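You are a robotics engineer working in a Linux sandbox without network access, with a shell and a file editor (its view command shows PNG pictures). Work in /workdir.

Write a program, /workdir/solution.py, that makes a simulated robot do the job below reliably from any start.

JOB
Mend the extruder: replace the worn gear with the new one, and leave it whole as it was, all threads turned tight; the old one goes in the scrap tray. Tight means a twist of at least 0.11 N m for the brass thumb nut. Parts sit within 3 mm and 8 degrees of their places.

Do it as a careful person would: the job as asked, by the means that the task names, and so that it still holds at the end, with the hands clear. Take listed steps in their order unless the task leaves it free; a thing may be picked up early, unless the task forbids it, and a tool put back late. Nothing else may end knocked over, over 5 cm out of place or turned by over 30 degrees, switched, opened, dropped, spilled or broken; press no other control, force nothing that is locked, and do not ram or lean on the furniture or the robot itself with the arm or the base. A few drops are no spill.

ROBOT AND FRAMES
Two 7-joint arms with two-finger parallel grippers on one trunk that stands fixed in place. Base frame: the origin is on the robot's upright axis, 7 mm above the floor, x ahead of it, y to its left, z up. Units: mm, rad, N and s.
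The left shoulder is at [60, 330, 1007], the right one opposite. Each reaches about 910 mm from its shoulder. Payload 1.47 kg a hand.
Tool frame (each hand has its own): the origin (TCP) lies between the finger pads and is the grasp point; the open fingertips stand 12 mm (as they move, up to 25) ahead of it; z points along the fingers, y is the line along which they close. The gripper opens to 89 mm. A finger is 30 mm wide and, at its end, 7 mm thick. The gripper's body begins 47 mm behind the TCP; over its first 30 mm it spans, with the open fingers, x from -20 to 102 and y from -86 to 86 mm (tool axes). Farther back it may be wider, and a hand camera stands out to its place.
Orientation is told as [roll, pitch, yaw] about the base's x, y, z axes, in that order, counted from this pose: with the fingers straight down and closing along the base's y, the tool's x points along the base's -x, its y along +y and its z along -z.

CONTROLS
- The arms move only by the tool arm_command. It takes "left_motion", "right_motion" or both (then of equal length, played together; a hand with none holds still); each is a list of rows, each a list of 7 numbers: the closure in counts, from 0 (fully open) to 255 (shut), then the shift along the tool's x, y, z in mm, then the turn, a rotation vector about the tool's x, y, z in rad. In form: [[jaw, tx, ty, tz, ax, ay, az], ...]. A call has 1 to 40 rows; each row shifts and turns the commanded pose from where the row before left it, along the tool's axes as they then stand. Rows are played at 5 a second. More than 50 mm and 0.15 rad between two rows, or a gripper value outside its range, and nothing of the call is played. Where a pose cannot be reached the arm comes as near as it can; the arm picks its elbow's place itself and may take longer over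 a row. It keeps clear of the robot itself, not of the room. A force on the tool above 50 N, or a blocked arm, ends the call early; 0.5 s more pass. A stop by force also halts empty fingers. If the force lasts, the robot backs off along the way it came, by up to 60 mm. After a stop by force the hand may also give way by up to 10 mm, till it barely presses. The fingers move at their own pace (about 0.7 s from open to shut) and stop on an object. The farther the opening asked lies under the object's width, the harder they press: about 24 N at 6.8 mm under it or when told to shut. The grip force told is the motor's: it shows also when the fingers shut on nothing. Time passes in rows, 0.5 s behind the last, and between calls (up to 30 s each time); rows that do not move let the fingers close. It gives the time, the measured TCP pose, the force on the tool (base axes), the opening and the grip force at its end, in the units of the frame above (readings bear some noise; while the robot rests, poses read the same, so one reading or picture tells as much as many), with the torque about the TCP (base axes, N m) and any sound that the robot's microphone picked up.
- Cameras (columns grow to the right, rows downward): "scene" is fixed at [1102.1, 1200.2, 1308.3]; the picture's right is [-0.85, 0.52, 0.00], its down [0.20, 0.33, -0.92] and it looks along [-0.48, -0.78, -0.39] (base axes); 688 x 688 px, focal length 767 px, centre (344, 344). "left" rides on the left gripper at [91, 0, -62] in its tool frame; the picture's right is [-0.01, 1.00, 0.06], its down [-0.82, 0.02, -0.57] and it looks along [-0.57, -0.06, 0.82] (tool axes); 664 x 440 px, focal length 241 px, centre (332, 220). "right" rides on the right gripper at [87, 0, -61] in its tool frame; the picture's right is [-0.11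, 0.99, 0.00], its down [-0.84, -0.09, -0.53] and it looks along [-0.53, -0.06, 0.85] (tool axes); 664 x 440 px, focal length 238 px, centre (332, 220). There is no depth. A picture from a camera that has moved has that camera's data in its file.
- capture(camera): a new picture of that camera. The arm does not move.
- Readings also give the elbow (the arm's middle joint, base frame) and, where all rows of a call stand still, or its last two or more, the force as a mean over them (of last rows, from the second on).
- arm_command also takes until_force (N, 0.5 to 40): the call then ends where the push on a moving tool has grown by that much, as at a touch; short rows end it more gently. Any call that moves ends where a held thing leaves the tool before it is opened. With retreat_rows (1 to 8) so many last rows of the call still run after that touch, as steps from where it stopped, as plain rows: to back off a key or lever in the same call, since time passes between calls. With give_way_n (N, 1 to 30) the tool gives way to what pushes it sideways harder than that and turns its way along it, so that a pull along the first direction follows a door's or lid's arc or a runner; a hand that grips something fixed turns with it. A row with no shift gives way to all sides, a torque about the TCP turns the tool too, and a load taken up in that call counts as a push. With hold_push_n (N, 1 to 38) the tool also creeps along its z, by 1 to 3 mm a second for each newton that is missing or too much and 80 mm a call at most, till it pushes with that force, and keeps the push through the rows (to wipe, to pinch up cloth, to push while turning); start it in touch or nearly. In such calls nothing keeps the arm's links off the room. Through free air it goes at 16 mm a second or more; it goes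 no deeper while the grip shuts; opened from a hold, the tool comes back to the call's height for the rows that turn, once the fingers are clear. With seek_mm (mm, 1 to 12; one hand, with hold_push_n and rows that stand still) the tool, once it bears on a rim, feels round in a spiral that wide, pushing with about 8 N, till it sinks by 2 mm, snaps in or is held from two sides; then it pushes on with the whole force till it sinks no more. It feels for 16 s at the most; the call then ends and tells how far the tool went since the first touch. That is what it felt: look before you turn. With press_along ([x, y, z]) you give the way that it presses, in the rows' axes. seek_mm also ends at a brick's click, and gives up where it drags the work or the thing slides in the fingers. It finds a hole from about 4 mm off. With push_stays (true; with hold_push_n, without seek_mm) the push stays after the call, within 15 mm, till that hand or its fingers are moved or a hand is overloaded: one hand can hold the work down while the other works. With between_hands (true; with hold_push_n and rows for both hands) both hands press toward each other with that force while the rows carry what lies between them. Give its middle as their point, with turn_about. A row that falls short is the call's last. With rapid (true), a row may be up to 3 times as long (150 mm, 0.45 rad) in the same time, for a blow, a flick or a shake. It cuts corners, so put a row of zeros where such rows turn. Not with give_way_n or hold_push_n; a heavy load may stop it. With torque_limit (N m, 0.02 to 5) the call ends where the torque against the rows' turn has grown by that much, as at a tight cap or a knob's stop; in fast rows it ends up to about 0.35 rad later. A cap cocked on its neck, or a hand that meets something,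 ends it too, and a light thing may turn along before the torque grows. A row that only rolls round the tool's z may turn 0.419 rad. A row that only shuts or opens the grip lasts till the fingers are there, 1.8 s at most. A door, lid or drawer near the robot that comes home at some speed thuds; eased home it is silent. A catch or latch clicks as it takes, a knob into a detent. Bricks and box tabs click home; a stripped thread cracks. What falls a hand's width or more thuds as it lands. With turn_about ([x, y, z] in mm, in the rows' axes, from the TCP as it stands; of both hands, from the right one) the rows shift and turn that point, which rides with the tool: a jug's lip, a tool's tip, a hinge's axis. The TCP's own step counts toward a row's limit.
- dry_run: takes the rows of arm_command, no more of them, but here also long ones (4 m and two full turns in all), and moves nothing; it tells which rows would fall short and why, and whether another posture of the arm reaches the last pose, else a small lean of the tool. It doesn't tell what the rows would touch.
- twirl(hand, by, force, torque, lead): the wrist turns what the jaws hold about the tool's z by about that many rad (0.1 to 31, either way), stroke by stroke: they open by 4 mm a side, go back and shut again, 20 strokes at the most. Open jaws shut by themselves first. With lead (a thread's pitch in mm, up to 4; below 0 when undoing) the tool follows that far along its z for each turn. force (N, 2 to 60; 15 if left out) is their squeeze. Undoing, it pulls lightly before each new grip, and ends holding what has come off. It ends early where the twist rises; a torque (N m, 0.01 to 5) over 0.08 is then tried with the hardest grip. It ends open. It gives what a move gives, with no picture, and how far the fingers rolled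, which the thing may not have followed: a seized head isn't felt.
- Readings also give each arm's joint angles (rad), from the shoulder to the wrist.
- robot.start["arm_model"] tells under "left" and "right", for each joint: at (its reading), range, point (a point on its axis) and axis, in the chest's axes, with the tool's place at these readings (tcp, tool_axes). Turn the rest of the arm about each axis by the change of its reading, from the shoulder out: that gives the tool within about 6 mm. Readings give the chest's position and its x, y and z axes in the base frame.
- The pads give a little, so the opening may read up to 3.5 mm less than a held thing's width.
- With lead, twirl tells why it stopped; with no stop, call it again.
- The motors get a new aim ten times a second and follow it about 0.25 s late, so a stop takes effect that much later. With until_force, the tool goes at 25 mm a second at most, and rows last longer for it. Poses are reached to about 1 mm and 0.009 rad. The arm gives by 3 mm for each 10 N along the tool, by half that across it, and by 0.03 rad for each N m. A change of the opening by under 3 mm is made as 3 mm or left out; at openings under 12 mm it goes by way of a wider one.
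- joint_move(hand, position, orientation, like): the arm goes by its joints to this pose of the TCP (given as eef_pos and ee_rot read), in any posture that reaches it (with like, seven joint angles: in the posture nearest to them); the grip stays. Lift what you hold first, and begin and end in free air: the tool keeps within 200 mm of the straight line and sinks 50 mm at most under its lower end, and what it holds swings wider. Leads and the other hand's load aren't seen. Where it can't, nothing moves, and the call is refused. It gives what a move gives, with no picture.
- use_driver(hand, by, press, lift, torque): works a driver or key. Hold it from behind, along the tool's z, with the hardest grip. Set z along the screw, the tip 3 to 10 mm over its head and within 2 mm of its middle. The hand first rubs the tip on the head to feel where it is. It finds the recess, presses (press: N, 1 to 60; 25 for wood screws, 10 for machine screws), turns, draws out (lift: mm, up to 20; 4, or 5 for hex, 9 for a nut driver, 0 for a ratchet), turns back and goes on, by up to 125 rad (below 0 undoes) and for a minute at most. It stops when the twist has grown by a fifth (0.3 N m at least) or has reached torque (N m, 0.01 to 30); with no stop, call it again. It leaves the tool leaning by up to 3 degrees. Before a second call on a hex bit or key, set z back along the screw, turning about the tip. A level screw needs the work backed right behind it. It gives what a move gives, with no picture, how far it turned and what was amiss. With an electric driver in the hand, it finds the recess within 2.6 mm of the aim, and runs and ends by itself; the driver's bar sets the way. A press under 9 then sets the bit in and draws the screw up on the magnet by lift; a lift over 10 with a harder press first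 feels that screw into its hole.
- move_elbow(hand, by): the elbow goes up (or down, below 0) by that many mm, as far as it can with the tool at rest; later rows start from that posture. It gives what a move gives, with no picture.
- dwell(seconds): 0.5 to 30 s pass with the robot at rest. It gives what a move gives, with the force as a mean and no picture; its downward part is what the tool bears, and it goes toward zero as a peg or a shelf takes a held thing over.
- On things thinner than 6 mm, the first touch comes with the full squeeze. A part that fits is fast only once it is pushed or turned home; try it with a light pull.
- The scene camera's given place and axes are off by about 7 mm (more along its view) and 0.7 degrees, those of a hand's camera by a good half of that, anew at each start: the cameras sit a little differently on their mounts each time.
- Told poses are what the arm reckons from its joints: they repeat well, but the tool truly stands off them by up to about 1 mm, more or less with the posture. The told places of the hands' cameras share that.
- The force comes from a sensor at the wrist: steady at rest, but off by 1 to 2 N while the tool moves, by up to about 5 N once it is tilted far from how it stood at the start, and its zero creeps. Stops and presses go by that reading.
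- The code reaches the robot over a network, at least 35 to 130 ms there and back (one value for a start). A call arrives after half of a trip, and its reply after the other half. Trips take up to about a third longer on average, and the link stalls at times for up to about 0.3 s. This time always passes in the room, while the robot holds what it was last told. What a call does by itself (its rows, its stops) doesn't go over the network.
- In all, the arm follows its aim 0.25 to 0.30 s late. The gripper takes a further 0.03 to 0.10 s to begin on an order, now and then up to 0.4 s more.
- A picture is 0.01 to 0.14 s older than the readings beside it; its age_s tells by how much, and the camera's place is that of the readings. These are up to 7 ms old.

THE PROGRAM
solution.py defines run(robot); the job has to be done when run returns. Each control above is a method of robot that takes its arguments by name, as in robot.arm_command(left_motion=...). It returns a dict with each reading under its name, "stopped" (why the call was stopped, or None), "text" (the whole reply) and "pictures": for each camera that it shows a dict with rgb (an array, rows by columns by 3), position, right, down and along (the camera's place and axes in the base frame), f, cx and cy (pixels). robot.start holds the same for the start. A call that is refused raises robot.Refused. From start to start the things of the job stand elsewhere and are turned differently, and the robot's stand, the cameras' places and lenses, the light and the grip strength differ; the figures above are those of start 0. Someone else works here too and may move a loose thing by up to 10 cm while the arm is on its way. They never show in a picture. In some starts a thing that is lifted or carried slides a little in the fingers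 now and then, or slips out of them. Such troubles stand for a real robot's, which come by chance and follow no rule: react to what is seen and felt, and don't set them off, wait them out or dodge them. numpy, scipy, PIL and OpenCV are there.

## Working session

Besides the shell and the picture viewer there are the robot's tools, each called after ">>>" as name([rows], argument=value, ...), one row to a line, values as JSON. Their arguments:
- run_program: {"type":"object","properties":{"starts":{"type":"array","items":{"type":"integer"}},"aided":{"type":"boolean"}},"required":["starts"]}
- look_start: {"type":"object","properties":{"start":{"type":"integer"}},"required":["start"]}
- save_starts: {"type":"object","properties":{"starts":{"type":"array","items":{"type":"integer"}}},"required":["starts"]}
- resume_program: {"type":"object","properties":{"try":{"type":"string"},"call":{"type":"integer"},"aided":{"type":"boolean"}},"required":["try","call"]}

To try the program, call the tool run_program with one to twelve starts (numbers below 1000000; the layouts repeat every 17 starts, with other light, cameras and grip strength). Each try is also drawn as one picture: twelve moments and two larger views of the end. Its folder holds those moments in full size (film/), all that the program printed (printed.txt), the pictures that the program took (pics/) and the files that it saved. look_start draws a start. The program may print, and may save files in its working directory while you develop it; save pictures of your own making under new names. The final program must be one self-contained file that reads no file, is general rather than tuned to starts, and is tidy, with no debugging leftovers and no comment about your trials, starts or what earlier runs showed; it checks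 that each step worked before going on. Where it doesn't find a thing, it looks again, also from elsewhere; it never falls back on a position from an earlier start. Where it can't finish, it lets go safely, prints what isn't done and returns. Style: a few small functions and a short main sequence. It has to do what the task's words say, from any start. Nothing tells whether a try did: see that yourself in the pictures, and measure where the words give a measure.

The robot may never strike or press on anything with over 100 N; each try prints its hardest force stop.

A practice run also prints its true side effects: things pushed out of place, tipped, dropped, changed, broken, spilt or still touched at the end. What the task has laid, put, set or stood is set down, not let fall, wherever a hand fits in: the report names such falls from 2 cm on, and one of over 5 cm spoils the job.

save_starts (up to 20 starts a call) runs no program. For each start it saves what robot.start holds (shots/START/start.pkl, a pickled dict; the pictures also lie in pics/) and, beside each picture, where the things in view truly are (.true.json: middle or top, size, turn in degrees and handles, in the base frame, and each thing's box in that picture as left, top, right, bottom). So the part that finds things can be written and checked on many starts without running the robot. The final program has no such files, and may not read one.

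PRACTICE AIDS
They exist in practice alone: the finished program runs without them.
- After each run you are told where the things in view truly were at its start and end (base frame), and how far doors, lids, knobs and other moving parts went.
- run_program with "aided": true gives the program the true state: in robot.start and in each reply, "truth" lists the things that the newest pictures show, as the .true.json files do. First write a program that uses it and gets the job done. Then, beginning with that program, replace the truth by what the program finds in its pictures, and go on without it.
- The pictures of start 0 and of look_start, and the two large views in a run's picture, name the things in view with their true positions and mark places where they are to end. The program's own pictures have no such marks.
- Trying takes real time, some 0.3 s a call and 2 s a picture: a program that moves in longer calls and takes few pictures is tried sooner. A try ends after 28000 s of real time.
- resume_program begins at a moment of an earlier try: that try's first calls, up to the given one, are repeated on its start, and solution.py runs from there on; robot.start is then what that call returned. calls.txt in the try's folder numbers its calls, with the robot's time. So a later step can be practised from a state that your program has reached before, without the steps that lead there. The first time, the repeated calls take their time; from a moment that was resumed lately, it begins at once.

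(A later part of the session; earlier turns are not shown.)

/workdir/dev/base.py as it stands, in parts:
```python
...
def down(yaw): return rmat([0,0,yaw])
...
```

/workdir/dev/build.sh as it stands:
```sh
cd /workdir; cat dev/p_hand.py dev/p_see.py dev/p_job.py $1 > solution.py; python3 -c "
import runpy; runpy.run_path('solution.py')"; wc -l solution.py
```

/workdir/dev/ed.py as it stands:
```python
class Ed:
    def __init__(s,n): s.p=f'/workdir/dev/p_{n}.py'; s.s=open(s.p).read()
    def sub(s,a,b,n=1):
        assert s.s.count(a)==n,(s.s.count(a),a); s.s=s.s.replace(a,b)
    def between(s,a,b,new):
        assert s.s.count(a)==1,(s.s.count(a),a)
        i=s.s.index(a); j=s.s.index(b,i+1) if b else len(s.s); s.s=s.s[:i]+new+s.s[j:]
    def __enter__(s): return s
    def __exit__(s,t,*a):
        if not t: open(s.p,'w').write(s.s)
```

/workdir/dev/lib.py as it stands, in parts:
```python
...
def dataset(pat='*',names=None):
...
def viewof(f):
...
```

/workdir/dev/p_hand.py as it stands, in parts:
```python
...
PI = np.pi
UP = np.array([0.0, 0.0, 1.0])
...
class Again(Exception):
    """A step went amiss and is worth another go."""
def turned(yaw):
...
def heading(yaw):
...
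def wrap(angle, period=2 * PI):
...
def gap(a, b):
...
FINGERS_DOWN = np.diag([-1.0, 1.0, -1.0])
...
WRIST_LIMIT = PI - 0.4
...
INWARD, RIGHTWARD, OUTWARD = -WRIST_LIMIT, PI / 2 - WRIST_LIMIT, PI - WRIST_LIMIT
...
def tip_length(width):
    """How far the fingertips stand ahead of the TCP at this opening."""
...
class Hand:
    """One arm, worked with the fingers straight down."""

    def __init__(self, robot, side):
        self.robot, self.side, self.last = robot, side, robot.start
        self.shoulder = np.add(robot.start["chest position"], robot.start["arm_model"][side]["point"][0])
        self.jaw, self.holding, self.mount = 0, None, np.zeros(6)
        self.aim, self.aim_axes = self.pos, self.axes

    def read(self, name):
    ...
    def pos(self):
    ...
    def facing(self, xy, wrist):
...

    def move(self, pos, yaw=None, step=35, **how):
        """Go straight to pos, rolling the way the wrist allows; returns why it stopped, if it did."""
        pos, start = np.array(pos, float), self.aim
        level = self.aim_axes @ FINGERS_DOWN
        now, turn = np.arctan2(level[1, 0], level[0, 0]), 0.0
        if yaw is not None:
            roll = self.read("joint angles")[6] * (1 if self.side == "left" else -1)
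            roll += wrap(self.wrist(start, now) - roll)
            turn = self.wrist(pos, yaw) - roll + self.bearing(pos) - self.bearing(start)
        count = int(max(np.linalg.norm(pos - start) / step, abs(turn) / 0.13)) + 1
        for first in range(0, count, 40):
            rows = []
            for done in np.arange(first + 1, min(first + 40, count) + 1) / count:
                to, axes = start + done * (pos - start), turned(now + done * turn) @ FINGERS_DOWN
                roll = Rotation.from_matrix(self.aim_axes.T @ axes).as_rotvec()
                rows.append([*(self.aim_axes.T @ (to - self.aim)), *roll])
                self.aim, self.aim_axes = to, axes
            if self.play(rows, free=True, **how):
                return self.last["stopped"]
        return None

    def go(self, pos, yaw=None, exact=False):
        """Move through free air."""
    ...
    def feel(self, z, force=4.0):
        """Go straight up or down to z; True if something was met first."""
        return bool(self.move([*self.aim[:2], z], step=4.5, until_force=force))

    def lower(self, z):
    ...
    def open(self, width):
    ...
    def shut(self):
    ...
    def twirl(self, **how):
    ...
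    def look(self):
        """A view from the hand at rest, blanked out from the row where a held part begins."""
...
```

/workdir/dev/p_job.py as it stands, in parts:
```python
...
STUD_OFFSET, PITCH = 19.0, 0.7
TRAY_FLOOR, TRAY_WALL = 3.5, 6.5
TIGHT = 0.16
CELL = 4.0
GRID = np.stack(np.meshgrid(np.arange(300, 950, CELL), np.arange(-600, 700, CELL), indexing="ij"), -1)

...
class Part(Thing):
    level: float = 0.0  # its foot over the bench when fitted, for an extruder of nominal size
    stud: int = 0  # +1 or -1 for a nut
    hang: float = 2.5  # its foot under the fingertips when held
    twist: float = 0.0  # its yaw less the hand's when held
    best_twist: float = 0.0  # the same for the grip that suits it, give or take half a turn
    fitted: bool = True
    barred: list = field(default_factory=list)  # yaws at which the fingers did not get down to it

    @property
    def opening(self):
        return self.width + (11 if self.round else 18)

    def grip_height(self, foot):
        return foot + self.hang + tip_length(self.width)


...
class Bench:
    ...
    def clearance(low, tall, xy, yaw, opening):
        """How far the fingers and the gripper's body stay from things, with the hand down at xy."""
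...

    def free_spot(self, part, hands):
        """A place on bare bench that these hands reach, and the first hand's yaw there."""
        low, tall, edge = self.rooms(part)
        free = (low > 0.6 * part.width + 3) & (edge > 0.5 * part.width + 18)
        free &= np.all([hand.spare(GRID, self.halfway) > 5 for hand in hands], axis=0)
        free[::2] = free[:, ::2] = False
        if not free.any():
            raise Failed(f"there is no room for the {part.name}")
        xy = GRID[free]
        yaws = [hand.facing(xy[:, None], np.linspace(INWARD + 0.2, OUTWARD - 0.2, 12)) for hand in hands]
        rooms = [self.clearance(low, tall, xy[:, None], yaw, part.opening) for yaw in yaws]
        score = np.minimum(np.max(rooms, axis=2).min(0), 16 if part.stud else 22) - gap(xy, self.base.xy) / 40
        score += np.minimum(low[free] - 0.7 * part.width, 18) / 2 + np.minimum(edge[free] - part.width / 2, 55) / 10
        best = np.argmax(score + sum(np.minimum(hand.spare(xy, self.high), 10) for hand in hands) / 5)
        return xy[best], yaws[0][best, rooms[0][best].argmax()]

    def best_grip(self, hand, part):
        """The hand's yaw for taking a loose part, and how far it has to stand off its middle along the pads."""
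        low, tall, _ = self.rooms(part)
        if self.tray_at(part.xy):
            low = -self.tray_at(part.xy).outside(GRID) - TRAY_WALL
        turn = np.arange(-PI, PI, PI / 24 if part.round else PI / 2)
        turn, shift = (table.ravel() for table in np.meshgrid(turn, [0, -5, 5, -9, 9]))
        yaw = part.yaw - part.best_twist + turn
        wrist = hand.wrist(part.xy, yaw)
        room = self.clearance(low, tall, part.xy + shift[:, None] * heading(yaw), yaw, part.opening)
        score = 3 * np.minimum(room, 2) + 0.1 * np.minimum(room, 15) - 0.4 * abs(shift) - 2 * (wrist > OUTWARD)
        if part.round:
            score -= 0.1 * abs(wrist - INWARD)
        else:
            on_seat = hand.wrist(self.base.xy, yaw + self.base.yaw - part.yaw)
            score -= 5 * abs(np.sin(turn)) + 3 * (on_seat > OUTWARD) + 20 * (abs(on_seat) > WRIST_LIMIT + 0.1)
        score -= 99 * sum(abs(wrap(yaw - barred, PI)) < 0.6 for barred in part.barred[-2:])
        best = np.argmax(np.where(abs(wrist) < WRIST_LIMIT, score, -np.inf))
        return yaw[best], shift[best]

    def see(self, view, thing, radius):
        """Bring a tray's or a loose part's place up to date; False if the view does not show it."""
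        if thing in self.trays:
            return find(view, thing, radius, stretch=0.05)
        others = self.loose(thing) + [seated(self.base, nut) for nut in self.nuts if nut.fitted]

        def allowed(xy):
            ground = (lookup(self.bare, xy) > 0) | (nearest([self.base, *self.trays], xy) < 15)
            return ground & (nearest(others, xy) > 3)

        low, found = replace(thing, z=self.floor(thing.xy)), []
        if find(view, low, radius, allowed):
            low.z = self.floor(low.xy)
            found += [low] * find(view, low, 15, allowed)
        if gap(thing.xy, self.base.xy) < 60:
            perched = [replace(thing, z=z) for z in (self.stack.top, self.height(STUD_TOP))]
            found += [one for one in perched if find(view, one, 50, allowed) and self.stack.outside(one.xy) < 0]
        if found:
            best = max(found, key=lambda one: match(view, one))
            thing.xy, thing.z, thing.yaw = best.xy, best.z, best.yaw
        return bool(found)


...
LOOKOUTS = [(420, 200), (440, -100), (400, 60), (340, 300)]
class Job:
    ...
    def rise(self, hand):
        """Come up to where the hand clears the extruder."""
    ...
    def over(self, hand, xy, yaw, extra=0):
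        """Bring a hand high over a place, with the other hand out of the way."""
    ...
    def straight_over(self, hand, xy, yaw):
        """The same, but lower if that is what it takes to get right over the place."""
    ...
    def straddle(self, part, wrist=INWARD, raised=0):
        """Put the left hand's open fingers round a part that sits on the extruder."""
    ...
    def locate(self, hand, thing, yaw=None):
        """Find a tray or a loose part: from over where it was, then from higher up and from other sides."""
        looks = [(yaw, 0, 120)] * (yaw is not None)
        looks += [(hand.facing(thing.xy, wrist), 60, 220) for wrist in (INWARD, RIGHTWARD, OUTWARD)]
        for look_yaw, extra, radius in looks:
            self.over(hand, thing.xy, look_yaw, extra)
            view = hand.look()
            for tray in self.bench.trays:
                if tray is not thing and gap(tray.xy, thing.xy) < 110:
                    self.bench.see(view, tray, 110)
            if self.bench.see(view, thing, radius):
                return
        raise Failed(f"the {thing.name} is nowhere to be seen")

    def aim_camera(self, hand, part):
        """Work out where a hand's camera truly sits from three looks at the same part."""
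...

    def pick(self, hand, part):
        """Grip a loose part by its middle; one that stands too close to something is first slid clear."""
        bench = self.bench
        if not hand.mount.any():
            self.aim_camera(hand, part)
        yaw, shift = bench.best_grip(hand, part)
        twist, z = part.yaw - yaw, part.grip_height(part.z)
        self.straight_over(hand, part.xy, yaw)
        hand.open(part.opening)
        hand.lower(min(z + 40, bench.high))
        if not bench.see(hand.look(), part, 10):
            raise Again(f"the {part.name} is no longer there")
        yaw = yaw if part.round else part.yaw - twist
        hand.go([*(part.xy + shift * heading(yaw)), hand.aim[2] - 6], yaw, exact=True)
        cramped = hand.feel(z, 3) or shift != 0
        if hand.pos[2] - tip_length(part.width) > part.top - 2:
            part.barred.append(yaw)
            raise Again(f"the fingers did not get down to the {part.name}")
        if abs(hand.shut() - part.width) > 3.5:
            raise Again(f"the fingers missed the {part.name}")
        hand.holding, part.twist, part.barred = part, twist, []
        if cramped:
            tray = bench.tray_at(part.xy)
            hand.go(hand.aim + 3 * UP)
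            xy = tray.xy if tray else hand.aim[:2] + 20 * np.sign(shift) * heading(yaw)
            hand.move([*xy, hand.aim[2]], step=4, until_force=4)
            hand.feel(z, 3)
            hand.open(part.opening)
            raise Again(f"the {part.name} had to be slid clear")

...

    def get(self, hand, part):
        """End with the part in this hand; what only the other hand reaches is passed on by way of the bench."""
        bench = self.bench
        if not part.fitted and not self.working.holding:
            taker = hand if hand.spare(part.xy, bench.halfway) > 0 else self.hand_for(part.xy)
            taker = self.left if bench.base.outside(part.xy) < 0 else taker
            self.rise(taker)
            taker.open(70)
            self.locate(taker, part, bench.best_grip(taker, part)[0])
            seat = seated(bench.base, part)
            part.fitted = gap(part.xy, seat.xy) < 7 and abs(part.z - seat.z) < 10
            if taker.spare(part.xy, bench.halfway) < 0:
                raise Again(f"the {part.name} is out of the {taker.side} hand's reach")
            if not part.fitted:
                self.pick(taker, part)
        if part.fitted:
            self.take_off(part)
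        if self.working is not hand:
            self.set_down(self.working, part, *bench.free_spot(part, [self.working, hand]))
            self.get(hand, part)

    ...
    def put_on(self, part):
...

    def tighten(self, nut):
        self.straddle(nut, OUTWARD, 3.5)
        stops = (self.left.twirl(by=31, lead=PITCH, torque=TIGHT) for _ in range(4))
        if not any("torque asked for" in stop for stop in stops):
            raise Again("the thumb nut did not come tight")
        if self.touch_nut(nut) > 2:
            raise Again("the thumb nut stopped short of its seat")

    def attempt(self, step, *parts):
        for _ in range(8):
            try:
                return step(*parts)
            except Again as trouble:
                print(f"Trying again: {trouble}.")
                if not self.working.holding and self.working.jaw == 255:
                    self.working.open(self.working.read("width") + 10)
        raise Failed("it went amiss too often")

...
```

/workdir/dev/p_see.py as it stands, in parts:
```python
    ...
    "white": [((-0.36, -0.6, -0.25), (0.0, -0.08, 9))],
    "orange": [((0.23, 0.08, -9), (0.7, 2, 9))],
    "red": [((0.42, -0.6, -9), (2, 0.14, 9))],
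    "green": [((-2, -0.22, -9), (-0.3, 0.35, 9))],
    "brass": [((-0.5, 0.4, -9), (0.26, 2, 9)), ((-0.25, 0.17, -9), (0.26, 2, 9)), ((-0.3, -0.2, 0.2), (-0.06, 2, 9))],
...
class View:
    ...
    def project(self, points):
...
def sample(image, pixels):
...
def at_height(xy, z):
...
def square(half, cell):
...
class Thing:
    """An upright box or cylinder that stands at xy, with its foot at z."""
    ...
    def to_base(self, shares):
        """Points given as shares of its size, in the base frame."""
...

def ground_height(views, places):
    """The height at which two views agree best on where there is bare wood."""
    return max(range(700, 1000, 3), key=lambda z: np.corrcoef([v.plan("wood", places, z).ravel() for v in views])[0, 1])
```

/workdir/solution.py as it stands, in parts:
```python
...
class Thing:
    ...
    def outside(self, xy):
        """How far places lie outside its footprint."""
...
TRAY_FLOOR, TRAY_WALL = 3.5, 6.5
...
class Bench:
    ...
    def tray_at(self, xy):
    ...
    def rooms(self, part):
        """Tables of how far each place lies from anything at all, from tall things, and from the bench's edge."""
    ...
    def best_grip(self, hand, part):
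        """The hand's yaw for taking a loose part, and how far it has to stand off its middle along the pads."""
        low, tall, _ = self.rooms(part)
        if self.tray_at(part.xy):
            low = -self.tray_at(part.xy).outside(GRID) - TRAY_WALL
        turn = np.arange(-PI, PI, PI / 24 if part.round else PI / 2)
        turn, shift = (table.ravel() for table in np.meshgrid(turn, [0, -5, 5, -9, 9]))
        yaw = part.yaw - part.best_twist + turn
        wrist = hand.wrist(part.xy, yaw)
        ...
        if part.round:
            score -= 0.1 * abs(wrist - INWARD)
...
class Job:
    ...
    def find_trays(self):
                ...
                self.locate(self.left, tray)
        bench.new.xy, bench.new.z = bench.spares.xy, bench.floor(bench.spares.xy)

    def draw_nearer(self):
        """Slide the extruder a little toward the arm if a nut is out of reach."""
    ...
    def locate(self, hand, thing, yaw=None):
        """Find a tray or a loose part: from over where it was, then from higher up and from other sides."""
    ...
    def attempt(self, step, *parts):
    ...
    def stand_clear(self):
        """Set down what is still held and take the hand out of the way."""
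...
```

View /workdir/out/a.png

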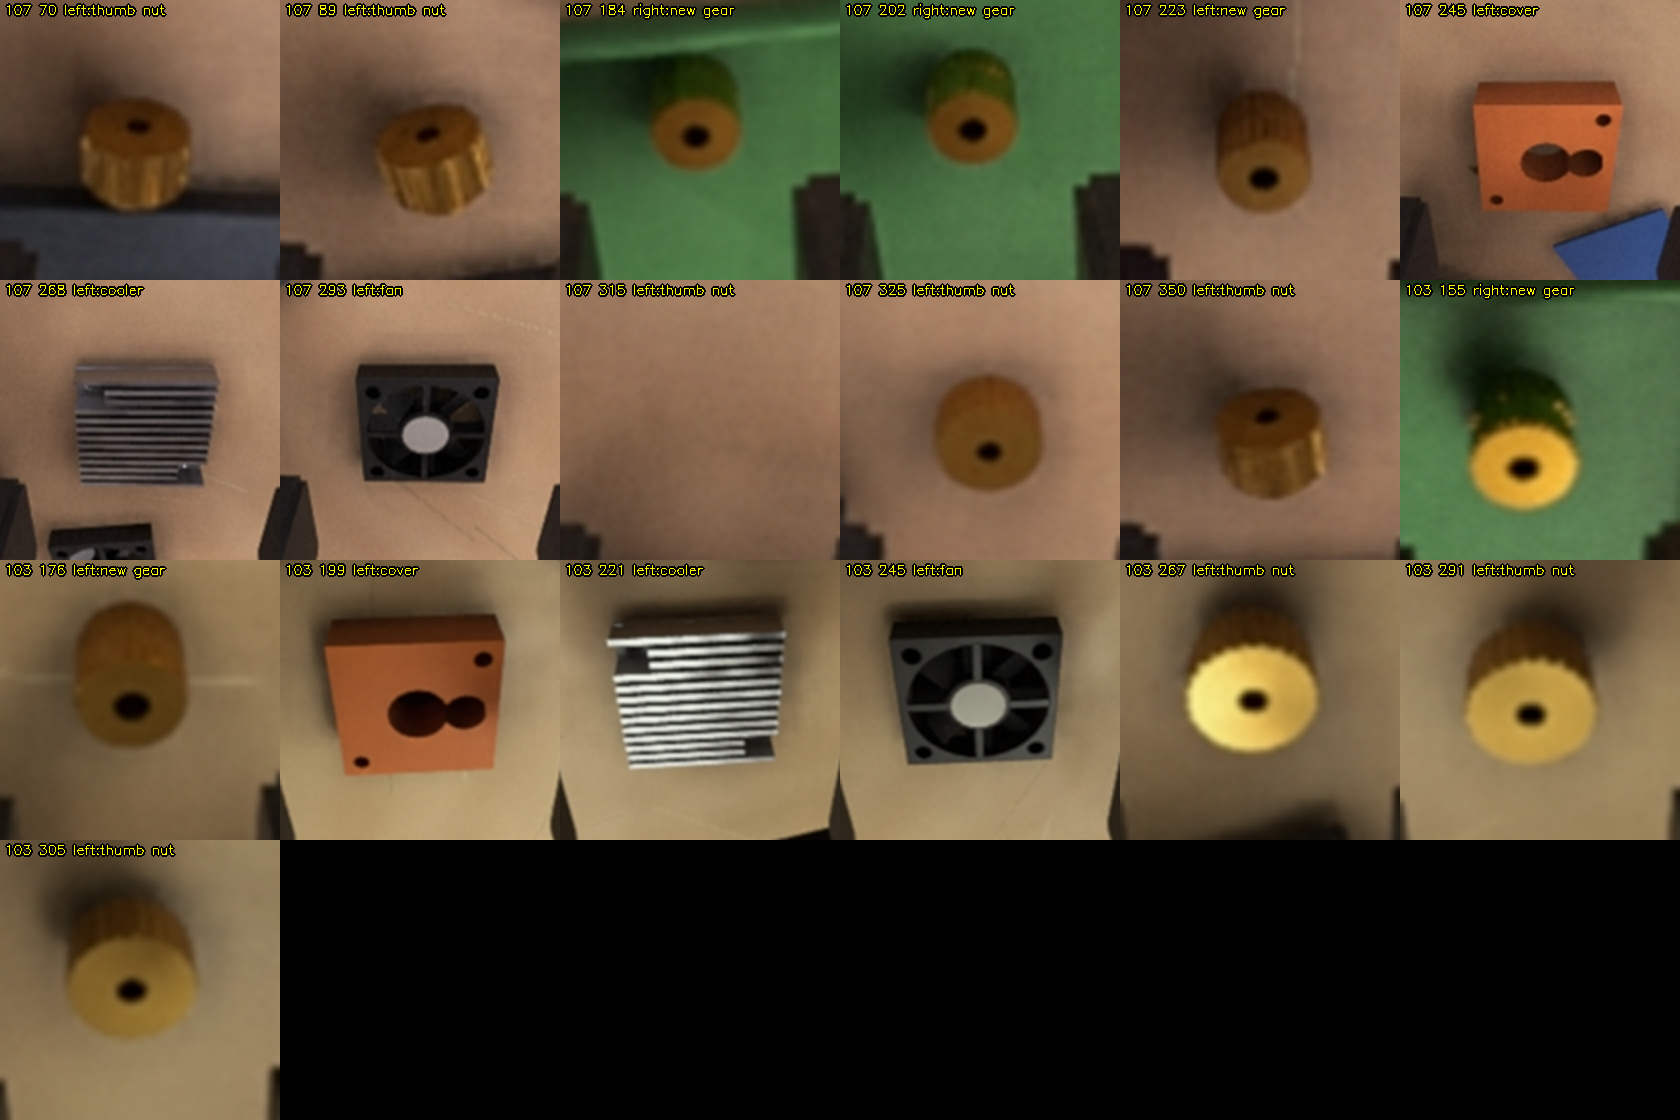

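```bash
cd /workdir; cat dev/replay.py dev/mkset.py dev/t5.py; grep -h "find cooler" runs/017_start109/trace.txt runs/016_start18/trace.txt | uniq; python3 dev/calls.py 016_start18 205 230 cooler | grep finned
```

```text
# replay a logged run with the solution that made it; collect every find call
import sys,pickle,os; sys.path.insert(0,'/workdir/dev')
from data import *
from dataclasses import asdict
def go(run,sol):
    src=open(sol).read().split('# ---- dev only')[0]
    G={'__name__':'data'}; exec(src,G)
    L=[x for x in load(run)]
    C=[(i,x) for i,x in enumerate(L) if x[0] not in('print','start')]
    class R:
        start=L[0][2]; Refused=Exception; n=0; last=None; tag=''
        def __getattr__(s,name):
            def call(**k):
                i,x=C[s.n]; assert x[0]==name,(s.n,x[0],name); s.n+=1; s.last=x[2]
                if name=='capture': s.tag=L[i+1][2][5:]
                return x[2]
            return call
    r=R(); out=[]; f=G['find']
    def find(view,thing,radius,*a,**k):
        d=dict(run=run,n=r.n,tag=r.tag,mount=view.mount.copy(),thing={q:getattr(thing,q) for q in('name','colour','size','round','xy','z','yaw')},radius=radius,stretch=k.get('stretch',1e-4),place=view.place.copy())
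        d['ok']=f(view,thing,radius,*a,**k); d['xy']=thing.xy.copy(); out.append(d); return d['ok']
    G['find']=find; G['print']=lambda *a:None
    J=G['Job']; jobs=[]
    def Job(rob): jobs.append(J(rob)); return jobs[-1]
    G['Job']=Job
    try: G['run'](r)
    except Exception as e: print(run,repr(e))
    b=jobs[0].bench
    pickle.dump(dict(finds=out,bare=b.bare,things=[{q:getattr(t,q) for q in('name','colour','size','round','xy','z','yaw')} for t in [b.base,*b.trays,*b.parts]]),open(f'/workdir/runs/{run}/finds.pkl','wb')); print(run,r.n,len(C),len(out))
if __name__=='__main__':
    from multiprocessing import Pool
    runs=sorted(r.split('/')[-1] for r in glob.glob(f'/workdir/runs/{sys.argv[1]}_*'))
    Pool(3).starmap(go,[(r,f'/workdir/dev/sol_{sys.argv[1]}.py') for r in runs])
import sys,pickle,glob,numpy as np
TN={'thumb nut':'brass thumb nut','fan':'cooling fan','cooler':'finned cooler','cover':'gear cover'}
for d in sorted(glob.glob(f'/workdir/runs/{sys.argv[1]}_*')):
    F=pickle.load(open(d+'/finds.pkl','rb'))['finds']; L=[x for x in pickle.load(open(d+'/log.pkl','rb')) if x[0] not in('print','start')]
    seen=set(); out=[]
    for f in F:
        k=(f['n'],f['thing']['name'])
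        if k in seen: continue
        seen.add(k); name,kw,r=L[f['n']-1]
        f['side']=kw['camera']; f['pic']=r['pictures'][kw['camera']]
        T=[t for t in r.get('truth',[]) if t['name']==TN.get(k[1],k[1]) and 'centre' in t]
        f['truth']=min(T,key=lambda t:np.hypot(*(np.array(t['centre'][:2])-f['thing']['xy']))) if T else None
        f['all']=r.get('truth',[]); f['last']={k:v for k,v in L[f['n']-2][2].items() if k.startswith(('left_','right_'))}
        out.append(f)
    pickle.dump(out,open(f'/tmp/set_{d.split("/")[-1]}.pkl','wb'))
exec(open('/workdir/dev/lib.py').read())
from collections import defaultdict
from multiprocessing import Pool
cv2.setNumThreads(1)
names=sys.argv[1].split(',') if len(sys.argv)>1 else None
def one(run):
  out=[]
  for f in dataset(run,names):
    if not f['truth'] or 'tray' in f['thing']['name'] or (f['run']=='015_start9' and f['n']>45): continue
    t=Thing(**f['thing']); tt=truething(f)
    if gap(t.xy,tt.xy)>f['radius'] or gap(f['place'],tt.xy)>250: continue
    if t.name=='extruder' and gap(t.xy,tt.xy)>5: t.xy=tt.xy+[2,-2]
    h=f['place'][2]-t.z; v=viewof(f)
    ok=find(v,t,f['radius'])
    e=gap(t.xy,tt.xy) if ok else 99
    out.append(((t.name,f['side'],int(np.digitize(h,[110,160,280]))),(round(float(e),1),f['run'][1:3]+'/'+f['run'][9:],f['n'],round(float(match(v,t)),2),round(float(search.best),2))))
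  return out
R=defaultdict(list)
for o in Pool(2).map(one,[p[9:-4] for p in sorted(glob.glob('/tmp/set_*.pkl'))],1):
    for k,v in o: R[k].append(v)
for k in sorted(R):
    v=sorted(R[k]); print(k,len(v),'med',v[len(v)//2][0],'m',min(x[3] for x in v),'s',min(x[4] for x in v),[x[:4] for x in v if x[0]>(2 if k[1]=='left' else 4)][-8:])
[208]    find cooler True [647.6 308.2] w 47.4 m 0.91 
[213]    find cooler False [647.6 308.2] w 47.4 m 0.00 
[218]    find cooler True [662.9 360.5] w 47.4 m 0.83 
[223]    find cooler True [662.9 360.1] w 47.4 m 0.85 
[215]    find cooler True [477.9 380.2] w 49.3 m 0.91 err [-2.1  0.2] dz -0.6 yaw -1.2 tilt 0
[220]    find cooler False [477.9 380.2] w 49.3 m 0.01 err [ -4.1 -52.8] dz -0.6 yaw 0.8 tilt 0
[225]    find cooler True [479.3 432.8] w 49.3 m 0.86 err [-2.7 -0.2] dz -0.6 yaw -0.0 tilt 0
[230]    find cooler True [480.7 433.6] w 49.3 m 0.81 err [-1.3  0.6] dz -0.6 yaw -0.1 tilt 0
[230]    find cooler True [480.7 433.6] w 49.3 m 0.78 err [-1.3  0.6] dz -0.6 yaw -0.1 tilt 0
        finned cooler [480.0, 380.0, 875.0] -10.0 0 [869.0, 880.0]
        finned cooler [482.0, 433.0, 875.0] -12.0 0 [869.0, 880.0]
        finned cooler [482.0, 433.0, 875.0] -12.0 0 [869.0, 880.0]
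        finned cooler [482.0, 433.0, 875.0] -12.0 0 [869.0, 880.0]
```

```bash
cd /workdir; sed -i 's/Pool(3)/Pool(2)/' dev/replay.py; sed -i 's/round(float(search.best),2)/0/' dev/t5.py; time python3 dev/replay.py 017 && python3 dev/mkset.py 017; ls /tmp/set_* | wc -l
```

```text
017_start100 41 41 14
017_start101 329 329 60
017_start104 367 367 65
017_start105 352 352 66
017_start108 342 342 62
017_start109 345 345 64
24
real	1m4.017s
user	1m58.964s
sys	0m2.044s
```

```bash
cd /workdir; ls /tmp/set_* runs/01[67]*/finds.pkl | tr '\n' ' '; [ -e runs/016_start0/finds.pkl ] || (python3 -u dev/replay.py 016 && python3 dev/mkset.py 016)
cat > dev/t7.py <<'E'
exec(open('/workdir/dev/lib.py').read())
def bore(view,thing):
    middle=thing.to_base(UP/2); scale=view.f/np.linalg.norm(view.place-middle)
    r=int(round(0.28*thing.width*scale))
    ring=cv2.circle(np.zeros((2*r+1,)*2,np.uint8),(r,r),r,1)
    light=np.log(view.rgb[...,0]+15)
    spot=cv2.erode(light,ring)-light
    px=view.project(middle)+square(0.5*thing.width*scale,0.5)
    s=sample(spot,px); p=px.reshape(-1,2)[s.argmax()]
    return s.max(), np.linalg.norm(p-view.project(thing.to_base(UP)))/scale
R={}
for f in dataset('01[67]*',['thumb nut','new gear','worn gear']):
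    if not f['ok']: continue
    t=Thing(**f['thing']); t.xy=f['xy']; v=viewof(f)
    R.setdefault((t.name,f['tag'].split('/')[-1].split(':')[0]),[]).append((*np.round(bore(v,t),2).tolist(),f['run'][9:],f['n']))
for k in sorted(R):
    print(k,len(R[k]),'\n  ',sorted(R[k])[:6],'\n  ',sorted(R[k],key=lambda x:-x[1])[:6])
E
python3 dev/t7.py
```

```text
/tmp/set_015_start0.pkl /tmp/set_015_start1.pkl /tmp/set_015_start10.pkl /tmp/set_015_start11.pkl /tmp/set_015_start12.pkl /tmp/set_015_start13.pkl /tmp/set_015_start2.pkl /tmp/set_015_start3.pkl /tmp/set_015_start5.pkl /tmp/set_015_start6.pkl /tmp/set_015_start7.pkl /tmp/set_015_start9.pkl /tmp/set_017_start100.pkl /tmp/set_017_start101.pkl /tmp/set_017_start102.pkl /tmp/set_017_start103.pkl /tmp/set_017_start104.pkl /tmp/set_017_start105.pkl /tmp/set_017_start106.pkl /tmp/set_017_start107.pkl /tmp/set_017_start108.pkl /tmp/set_017_start109.pkl /tmp/set_017_start110.pkl /tmp/set_017_start111.pkl runs/017_start100/finds.pkl runs/017_start101/finds.pkl runs/017_start102/finds.pkl runs/017_start103/finds.pkl runs/017_start104/finds.pkl runs/017_start105/finds.pkl runs/017_start106/finds.pkl runs/017_start107/finds.pkl runs/017_start108/finds.pkl runs/017_start109/finds.pkl runs/017_start110/finds.pkl runs/017_start111/finds.pkl 016_start0 340 340 62
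016_start14 335 335 60
016_start12 366 366 68
016_start15 399 399 79
016_start16 341 341 60
016_start2 377 377 68
016_start18 352 352 67
016_start20 354 354 66
016_start23 339 339 61
016_start8 335 335 61
016_start4 356 356 66
016_start9 334 334 61
('new gear', 'aim_camera') 21 
   [(0.39, 1.25, '107', 179), (0.42, 0.92, '103', 150), (0.5, 0.92, '16', 146), (0.51, 0.86, '102', 143), (0.53, 0.19, '18', 148), (0.55, 0.55, '0', 147)] 
   [(0.39, 1.25, '107', 179), (0.5, 0.92, '16', 146), (0.42, 0.92, '103', 150), (1.13, 0.88, '18', 142), (0.59, 0.87, '101', 143), (0.51, 0.86, '102', 143)]
('new gear', 'locate') 43 
   [(0.53, 0.4, '18', 132), (0.59, 0.7, '23', 168), (0.6, 0.39, '107', 163), (0.6, 0.62, '0', 167), (0.61, 0.62, '18', 168), (0.63, 0.58, '102', 163)] 
   [(1.03, 1.16, '18', 139), (0.87, 0.88, '12', 199), (0.84, 0.75, '107', 170), (1.12, 0.74, '16', 137), (1.34, 0.71, '9', 164), (0.59, 0.7, '23', 168)]
('new gear', 'pick') 38 
   [(1.11, 0.4, '23', 173), (1.17, 0.25, '0', 172), (1.25, 0.3, '4', 189), (1.32, 0.15, '2', 207), (1.33, 0.36, '18', 173), (1.34, 0.24, '103', 176)] 
   [(1.42, 0.89, '109', 168), (1.38, 0.67, '102', 178), (1.57, 0.63, '102', 148), (1.45, 0.63, '108', 167), (1.91, 0.61, '106', 179), (2.31, 0.55, '104', 182)]
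('thumb nut', 'locate') 48 
   [(0.22, 6.23, '107', 84), (0.27, 6.05, '107', 345), (0.27, 7.49, '107', 65), (0.48, 0.91, '23', 260), (0.52, 0.87, '18', 296), (0.53, 0.46, '23', 284)] 
   [(0.27, 7.49, '107', 65), (0.22, 6.23, '107', 84), (0.27, 6.05, '107', 345), (0.48, 0.91, '23', 260), (0.83, 0.89, '101', 276), (0.52, 0.87, '18', 296)]
('thumb nut', 'pick') 47 
   [(0.58, 7.23, '107', 70), (0.59, 6.67, '107', 89), (0.69, 6.94, '107', 350), (0.87, 0.37, '109', 270), (0.89, 0.61, '23', 265), (0.98, 0.35, '18', 276)] 
   [(0.58, 7.23, '107', 70), (0.69, 6.94, '107', 350), (0.59, 6.67, '107', 89), (1.53, 0.69, '110', 287), (1.52, 0.66, '16', 293), (0.89, 0.61, '23', 265)]
('thumb nut', 'see_extruder') 89 
   [(0.71, 1.25, '106', 51), (0.77, 0.44, '23', 33), (0.83, 0.45, '109', 51), (0.85, 0.51, '23', 323), (0.85, 1.02, '12', 49), (0.92, 1.08, '101', 52)] 
   [(1.28, 1.27, '16', 51), (0.71, 1.25, '106', 51), (1.04, 1.23, '9', 51), (2.11, 1.09, '9', 305), (0.92, 1.08, '101', 52), (0.98, 1.06, '108', 50)]
('worn gear', 'aim_camera') 48 
   [(0.35, 1.69, '14', 139), (0.41, 1.3, '8', 138), (0.46, 0.55, '105', 139), (0.49, 1.13, '110', 140), (0.53, 0.85, '20', 137), (0.58, 0.46, '4', 139)] 
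   [(0.95, 1.85, '2', 146), (0.35, 1.69, '14', 139), (1.35, 1.39, '12', 150), (0.41, 1.3, '8', 138), (0.59, 1.25, '109', 136), (0.49, 1.13, '110', 140)]
('worn gear', 'locate') 39 
   [(0.51, 0.4, '101', 127), (0.57, 1.0, '103', 130), (0.62, 0.55, '0', 131), (0.65, 0.65, '107', 159), (0.7, 0.99, '18', 128), (0.75, 0.21, '16', 130)] 
   [(0.84, 1.12, '14', 130), (1.14, 1.08, '111', 128), (0.57, 1.0, '103', 130), (0.7, 0.99, '18', 128), (0.9, 0.98, '109', 127), (0.85, 0.95, '109', 156)]
('worn gear', 'pick') 16 
   [(0.75, 0.66, '108', 141), (0.78, 0.3, '110', 145), (0.78, 0.69, '2', 154), (0.82, 0.62, '14', 144), (0.85, 0.12, '111', 142), (0.86, 0.06, '109', 141)] 
   [(0.89, 0.93, '8', 143), (1.05, 0.79, '12', 161), (0.78, 0.69, '2', 154), (0.75, 0.66, '108', 141), (0.82, 0.62, '14', 144), (0.93, 0.54, '23', 147)]
```

```bash
cd /workdir; python3 - <<'E'
import sys; sys.path.insert(0,'dev')
from ed import Ed
with Ed('hand') as e:
    e.sub('''    """One arm, worked with the fingers straight down."""''','''    """One arm, worked with the fingers pointing down."""''')
    e.sub("self.aim, self.aim_axes = self.pos, self.axes\n","self.aim, self.aim_axes, self.lean = self.pos, self.axes, 0.0\n")
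    e.sub("def move(self, pos, yaw=None, step=35, **how):","def move(self, pos, yaw=None, lean=0.0, step=35, **how):")
    e.sub("""        level = self.aim_axes @ FINGERS_DOWN
        now, turn = np.arctan2(level[1, 0], level[0, 0]), 0.0
""","""        now, turn = np.arctan2(-self.aim_axes[0, 1], self.aim_axes[1, 1]), 0.0
""")
    e.sub("""        count = int(max(np.linalg.norm(pos - start) / step, abs(turn) / 0.13)) + 1
""","""        angles, change, self.lean = np.array([self.lean, now]), np.array([lean - self.lean, turn]), lean
        count = int(max(np.linalg.norm(pos - start) / step, np.linalg.norm(change) / 0.13)) + 1
""")
    e.sub("""                to, axes = start + done * (pos - start), turned(now + done * turn) @ FINGERS_DOWN
""","""                to = start + done * (pos - start)
                axes = Rotation.from_euler("yz", angles + done * change).as_matrix() @ FINGERS_DOWN
""")
    e.sub("[*self.aim[:2], z], step=4.5,","[*self.aim[:2], z], lean=self.lean, step=4.5,")
with Ed('see') as e:
    e.sub('"orange": [((0.23, 0.08, -9), (0.7, 2, 9))],','"orange": [((0.23, -0.03, -9), (0.7, 2, 9))],')
    e.sub('"red": [((0.42, -0.6, -9), (2, 0.14, 9))],','"red": [((0.42, -1, -9), (2, 0.14, 9)), ((0.56, -1, -9), (2, 0.45, 9))],')
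    e.sub('"green": [((-2, -0.22, -9), (-0.3, 0.35, 9))],','"green": [((-2, -0.22, -9), (-0.3, 0.35, 9)), ((-2, -0.22, -9), (-0.5, 0.6, 9))],')
    e.sub('''def ground_height(''','''def lying_yaw(view, thing):
    """Which way a cylinder's axis lies, going by where its dark bore shows; None if it stands upright."""
    middle = thing.to_base(UP / 2)
    radius = thing.width / 2 * view.f / np.linalg.norm(view.place - middle)
    size, light = round(0.56 * radius), np.log(view.rgb[..., 0] + 15)
    ring = cv2.circle(np.zeros((2 * size + 1,) * 2, np.uint8), (size, size), size, 1)
    pixels = view.project(middle) + square(radius, 0.5)
    dark = sample(cv2.erode(light, ring) - light, pixels)
    toward, bore = np.arctan2(*(view.place - middle)[1::-1]), pixels.reshape(-1, 2)[dark.argmax()]
    if dark.max() < 0.15:
        return toward + PI / 2
    if gap(bore, view.project(thing.to_base(UP))) < 0.35 * radius:
        return None
    yaws = toward + np.linspace(-PI / 2, PI / 2, 37)
    ends = at_height(thing.xy + thing.size[2] / 2 * heading(yaws[None]), thing.z + thing.width / 2)
    return yaws[gap(view.project(ends), bore).argmin()]


def ground_height(''')
with Ed('job') as e:
    e.sub("TIGHT = 0.16\n","TIGHT = 0.16\nSTAND_UP_LEAN = 1.1\n")
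    e.sub("""    fitted: bool = True
""","""    fitted: bool = True
    lying: bool = False  # on its side, with its axis along its yaw
""")
    e.sub('''    def grip_height(self, foot):''','''    @property
    def shift(self):
        """How far along the pads the hand stands off its middle: a lying part is held at their corner."""
        return -9 * self.lying

    def grip_height(self, foot):''')
    e.sub('''    def free_spot(self, part, hands):
        """A place on bare bench that these hands reach, and the first hand's yaw there."""''','''    def free_spot(self, part, hands, wrists=(INWARD + 0.2, OUTWARD - 0.2)):
        """A place on bare bench that these hands reach within these wrist rolls, and the first hand's yaw there."""''')
    e.sub("np.linspace(INWARD + 0.2, OUTWARD - 0.2, 12)","np.linspace(*wrists, 12)")
    e.sub("""        score += np.minimum(low[free] - 0.7 * part.width, 18) / 2 + np.minimum(edge[free] - part.width / 2, 55) / 10
""","""        score += np.minimum(low[free] - 0.7 * part.width, 18) / 2 + np.minimum(edge[free], 80 + 30 * part.round) / 10
""")
    e.between("        turn = np.arange(-PI, PI, PI / 24","        best = np.argmax(np.where",'''        turn = np.arange(-PI, PI, PI / 24 if part.round else PI / 2)
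        turn, shift = (table.ravel() for table in np.meshgrid(turn, [0, -5, 5, -9, 9]))
        yaw = part.yaw - part.best_twist + turn
        wrist = hand.wrist(part.xy, yaw)
        room = self.clearance(low, tall, part.xy + shift[:, None] * heading(yaw), yaw, part.opening)
        score = 3 * np.minimum(room, 2) + 0.1 * np.minimum(room, 15) - 0.4 * abs(shift - part.shift)
        score -= 2 * (wrist > OUTWARD) + 99 * sum(abs(wrap(yaw - barred, PI)) < 0.6 for barred in part.barred[-2:])
        if part.round:
            score -= 0.1 * abs(wrist - INWARD) + 30 * part.lying * abs(np.sin(turn))
        else:
            on_seat = hand.wrist(self.base.xy, yaw + self.base.yaw - part.yaw)
            score -= 5 * abs(np.sin(turn)) + 3 * (on_seat > OUTWARD) + 20 * (abs(on_seat) > WRIST_LIMIT + 0.1)
''')
    e.sub("""            thing.xy, thing.z, thing.yaw = best.xy, best.z, best.yaw
        return bool(found)""","""            axis = lying_yaw(view, best) if thing.round else None
            thing.xy, thing.z, thing.lying = best.xy, best.z, axis is not None
            thing.yaw = axis if thing.lying else best.yaw
        return bool(found)""")
    e.between("        looks = [(yaw, 0, 120)]","            view = hand.look()\n            for tray",'''        looks = [(thing.xy, yaw, 0, 120)] * (yaw is not None)
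        looks += [(thing.xy, hand.facing(thing.xy, wrist), 60, 220) for wrist in (OUTWARD, RIGHTWARD, INWARD)]
        looks += [(xy, hand.facing(xy, INWARD), 120, 450) for xy in LOOKOUTS[:2]]
        for xy, look_yaw, extra, radius in looks:
            self.over(hand, xy, look_yaw, extra)
''')
    e.between("    def pick(self, hand, part):","    def get(self, hand, part):",'''    def close_in(self, hand, part):
        """Bring the open fingers just over a loose part, by a close look; returns their shift along the pads."""
        bench = self.bench
        yaw, shift = bench.best_grip(hand, part)
        before = replace(part)
        self.straight_over(hand, part.xy, yaw)
        hand.open(part.opening)
        hand.lower(min(part.grip_height(part.z) + 40, bench.high))
        if not bench.see(hand.look(), part, 10):
            raise Again(f"the {part.name} is no longer there")
        turn = 0 if part.round and not part.lying else wrap(part.yaw - before.yaw, PI)
        if part.lying != before.lying or abs(turn) > 0.4:
            raise Again(f"the {part.name} lies otherwise than it seemed")
        part.twist = part.yaw - yaw - turn
        hand.go([*(part.xy + shift * heading(yaw + turn)), hand.aim[2] - 6], yaw + turn, exact=True)
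        return shift

    def pick(self, hand, part):
        """Grip a loose part; one that is too close to something is first slid clear, a lying one stood up."""
        if not hand.mount.any():
            self.aim_camera(hand, part)
        shift = self.close_in(hand, part)
        cramped = hand.feel(part.grip_height(part.z), 3) or shift != part.shift
        if hand.pos[2] - tip_length(part.width) > part.top - 2:
            part.barred.append(hand.yaw)
            raise Again(f"the fingers did not get down to the {part.name}")
        if abs(hand.shut() - part.width) > 3.5 + 2 * part.lying:
            raise Again(f"the fingers missed the {part.name}")
        hand.holding, part.barred = part, []
        if cramped or part.lying and abs(np.sin(part.twist)) > 0.3:
            self.slide_clear(hand, part)
            raise Again(f"the {part.name} had to be slid clear")
        if part.lying:
            xy, yaw = self.bench.free_spot(part, [hand], (-PI - 0.3, -PI + 0.3))
            self.set_down(hand, part, xy, yaw + PI, STAND_UP_LEAN)
            raise Again(f"the {part.name} had to be stood up")

    def slide_clear(self, hand, part):
        """Move a part that is only just held to where there is more room, without lifting it far."""
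        z = part.grip_height(part.z)
        hand.go(hand.aim + 3 * UP)
        hand.move([*self.bench.roomier(part), hand.aim[2]], step=4, until_force=4)
        hand.feel(z, 3)
        hand.open(part.opening)

    def set_down(self, hand, part, xy, yaw, lean=0.0):
        floor = self.bench.floor(xy)
        self.straight_over(hand, xy, yaw)
        if lean:
            hand.move(hand.aim, lean=lean)
        hand.feel(part.grip_height(floor) - 9, 3)
        if hand.pos[2] > part.grip_height(floor) + 12:
            self.bench.bare[gap(GRID, xy) < 25] = 0
            raise Again(f"the place for the {part.name} is not free")
        part.z, part.yaw = floor, hand.yaw + part.twist
        hand.open(part.opening)
        self.rise(hand)

''')
    e.sub("for _ in range(8):\n            try","for _ in range(12):\n            try")
    e.sub('''    def tighten(self, nut):
        self.straddle(nut, OUTWARD, 3.5)
        stops = (self.left.twirl(by=31, lead=PITCH, torque=TIGHT) for _ in range(4))
        if not any("torque asked for" in stop for stop in stops):
''','''    def tighten(self, nut):
        if not nut.fitted:
            self.put_on(nut)
        self.straddle(nut, OUTWARD, 3.5)
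        stops = (self.left.twirl(by=31, lead=PITCH, torque=TIGHT) for _ in range(4))
        if not any("torque asked for" in stop for stop in stops):
            nut.fitted = self.left.read("width") > nut.width / 2
''')
E
grep -n "hand.holding, part.twist, part.fitted" -B3 -A3 dev/p_job.py
```

```text
375-            if not any("come off" in stop for stop in stops):
376-                raise Again("the thumb nut did not come off")
377-        part.yaw = self.bench.base.yaw
378:        hand.holding, part.twist, part.fitted = part, part.yaw - hand.yaw, False
379-        if hand.feel(part.grip_height(self.bench.height(STUD_TOP) + 6), 10):
380-            hand.open(part.opening)
381-            raise Again(f"the {part.name} is stuck")
```

```bash
cd /workdir; python3 - <<'E'
import sys; sys.path.insert(0,'dev')
from ed import Ed
with Ed('job') as e:
    e.sub("""            low = -self.tray_at(part.xy).outside(GRID) - TRAY_WALL
""","""            low = -self.tray_at(part.xy).outside(GRID) - TRAY_WALL
        elif self.base.outside(part.xy) < 0:
            low = tall
""")
    e.between("    def pick(self, hand, part):","    def set_down(",'''    def pick(self, hand, part):
        """Grip a loose part; one that is too close to something is first moved clear, a lying one stood up."""
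        if not hand.mount.any():
            self.aim_camera(hand, part)
        shift = self.close_in(hand, part)
        cramped = hand.feel(part.grip_height(part.z), 3) or shift != part.shift
        if hand.pos[2] - tip_length(part.width) > part.top - 2:
            part.barred.append(hand.yaw)
            raise Again(f"the fingers did not get down to the {part.name}")
        if abs(hand.shut() - part.width) > 3.5 + 3 * part.lying:
            raise Again(f"the fingers missed the {part.name}")
        hand.holding, part.barred = part, []
        if cramped or part.lying and abs(np.sin(part.twist)) > 0.3:
            self.move_clear(hand, part)
            raise Again(f"the {part.name} had to be moved clear")
        if part.lying:
            xy, yaw = self.bench.free_spot(part, [hand], (-PI - 0.3, -PI + 0.3))
            self.set_down(hand, part, xy, yaw + PI, STAND_UP_LEAN)
            raise Again(f"the {part.name} had to be stood up")

    def move_clear(self, hand, part):
        """Slide the held part to the middle of its tray, or else put it on a free spot."""
        tray = self.bench.tray_at(part.xy)
        if tray:
            hand.go(hand.aim + 3 * UP)
            hand.move([*tray.xy, hand.aim[2]], step=4, until_force=4)
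            hand.feel(part.grip_height(part.z), 3)
            hand.open(part.opening)
        else:
            self.set_down(hand, part, *self.bench.free_spot(part, [hand]))

''')
    e.sub("""        bench.new.xy, bench.new.z = bench.spares.xy, bench.floor(bench.spares.xy)
""","""        bench.new.xy, bench.new.z = bench.spares.xy, bench.floor(bench.spares.xy)
        bench.see(self.views[1], bench.new, 55)
""")
E
cat > dev/p_exp1.py <<'E'


def run(robot):
    job = Job(robot); bench = job.bench; hand = job.left
    for s in (job.find_extruder, job.measure_extruder, job.feel_height, job.find_trays): job.attempt(s)
    rng = np.random.default_rng(int(bench.base.xy[0] * 100))
    def tip(part):
        job.attempt(job.lay_aside, part)
        # grip at the pad's corner and lean: lays it on its side
        job.locate(hand, part, bench.best_grip(hand, part)[0]); yaw = bench.best_grip(hand, part)[0]
        job.straight_over(hand, part.xy - 9 * heading(yaw), yaw); hand.open(part.opening); hand.feel(part.grip_height(part.z), 3); hand.shut(); hand.holding = part
        xy, yaw = bench.free_spot(part, [hand], (-PI - 0.3, -PI + 0.3))
        job.set_down(hand, part, xy, yaw + PI, STAND_UP_LEAN)
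        job.locate(hand, part, hand.yaw); print('lying', part.lying, part.yaw, yaw + PI)
        for w in np.linspace(0.4, -2.6, 9):
            y = hand.facing(part.xy, w)
            for z in (bench.high, part.grip_height(part.z) + 42):
                if z < bench.high and bench.clearance(bench.rooms(part)[1]+99, bench.rooms(part)[1], part.xy[None], np.array([y]), 30)[0] < 0: continue
                job.over(hand, part.xy, y); hand.go([*part.xy, z]); p = replace(part); keep = part.xy; part.xy = None
                ok = bench.see(hand.look(), p, 10); part.xy = keep
                print('  seen', ok, p.lying, 'view', np.degrees(wrap(y - yaw, PI)), 'err', np.degrees(wrap(p.yaw - yaw, PI)), p.xy)
    job.attempt(tip, bench.nuts[0])
    job.attempt(job.put_on, bench.nuts[0])
    job.attempt(job.tighten, bench.nuts[0])
    job.attempt(tip, bench.new)
    job.attempt(job.lay_aside, bench.new)
    job.stand_clear()
E
cat dev/p_exp1.py dev/p_log.py > /tmp/tail.py; sh dev/build.sh /tmp/tail.py; cp solution.py dev/sol_018.py
```

```text
1089 solution.py
```

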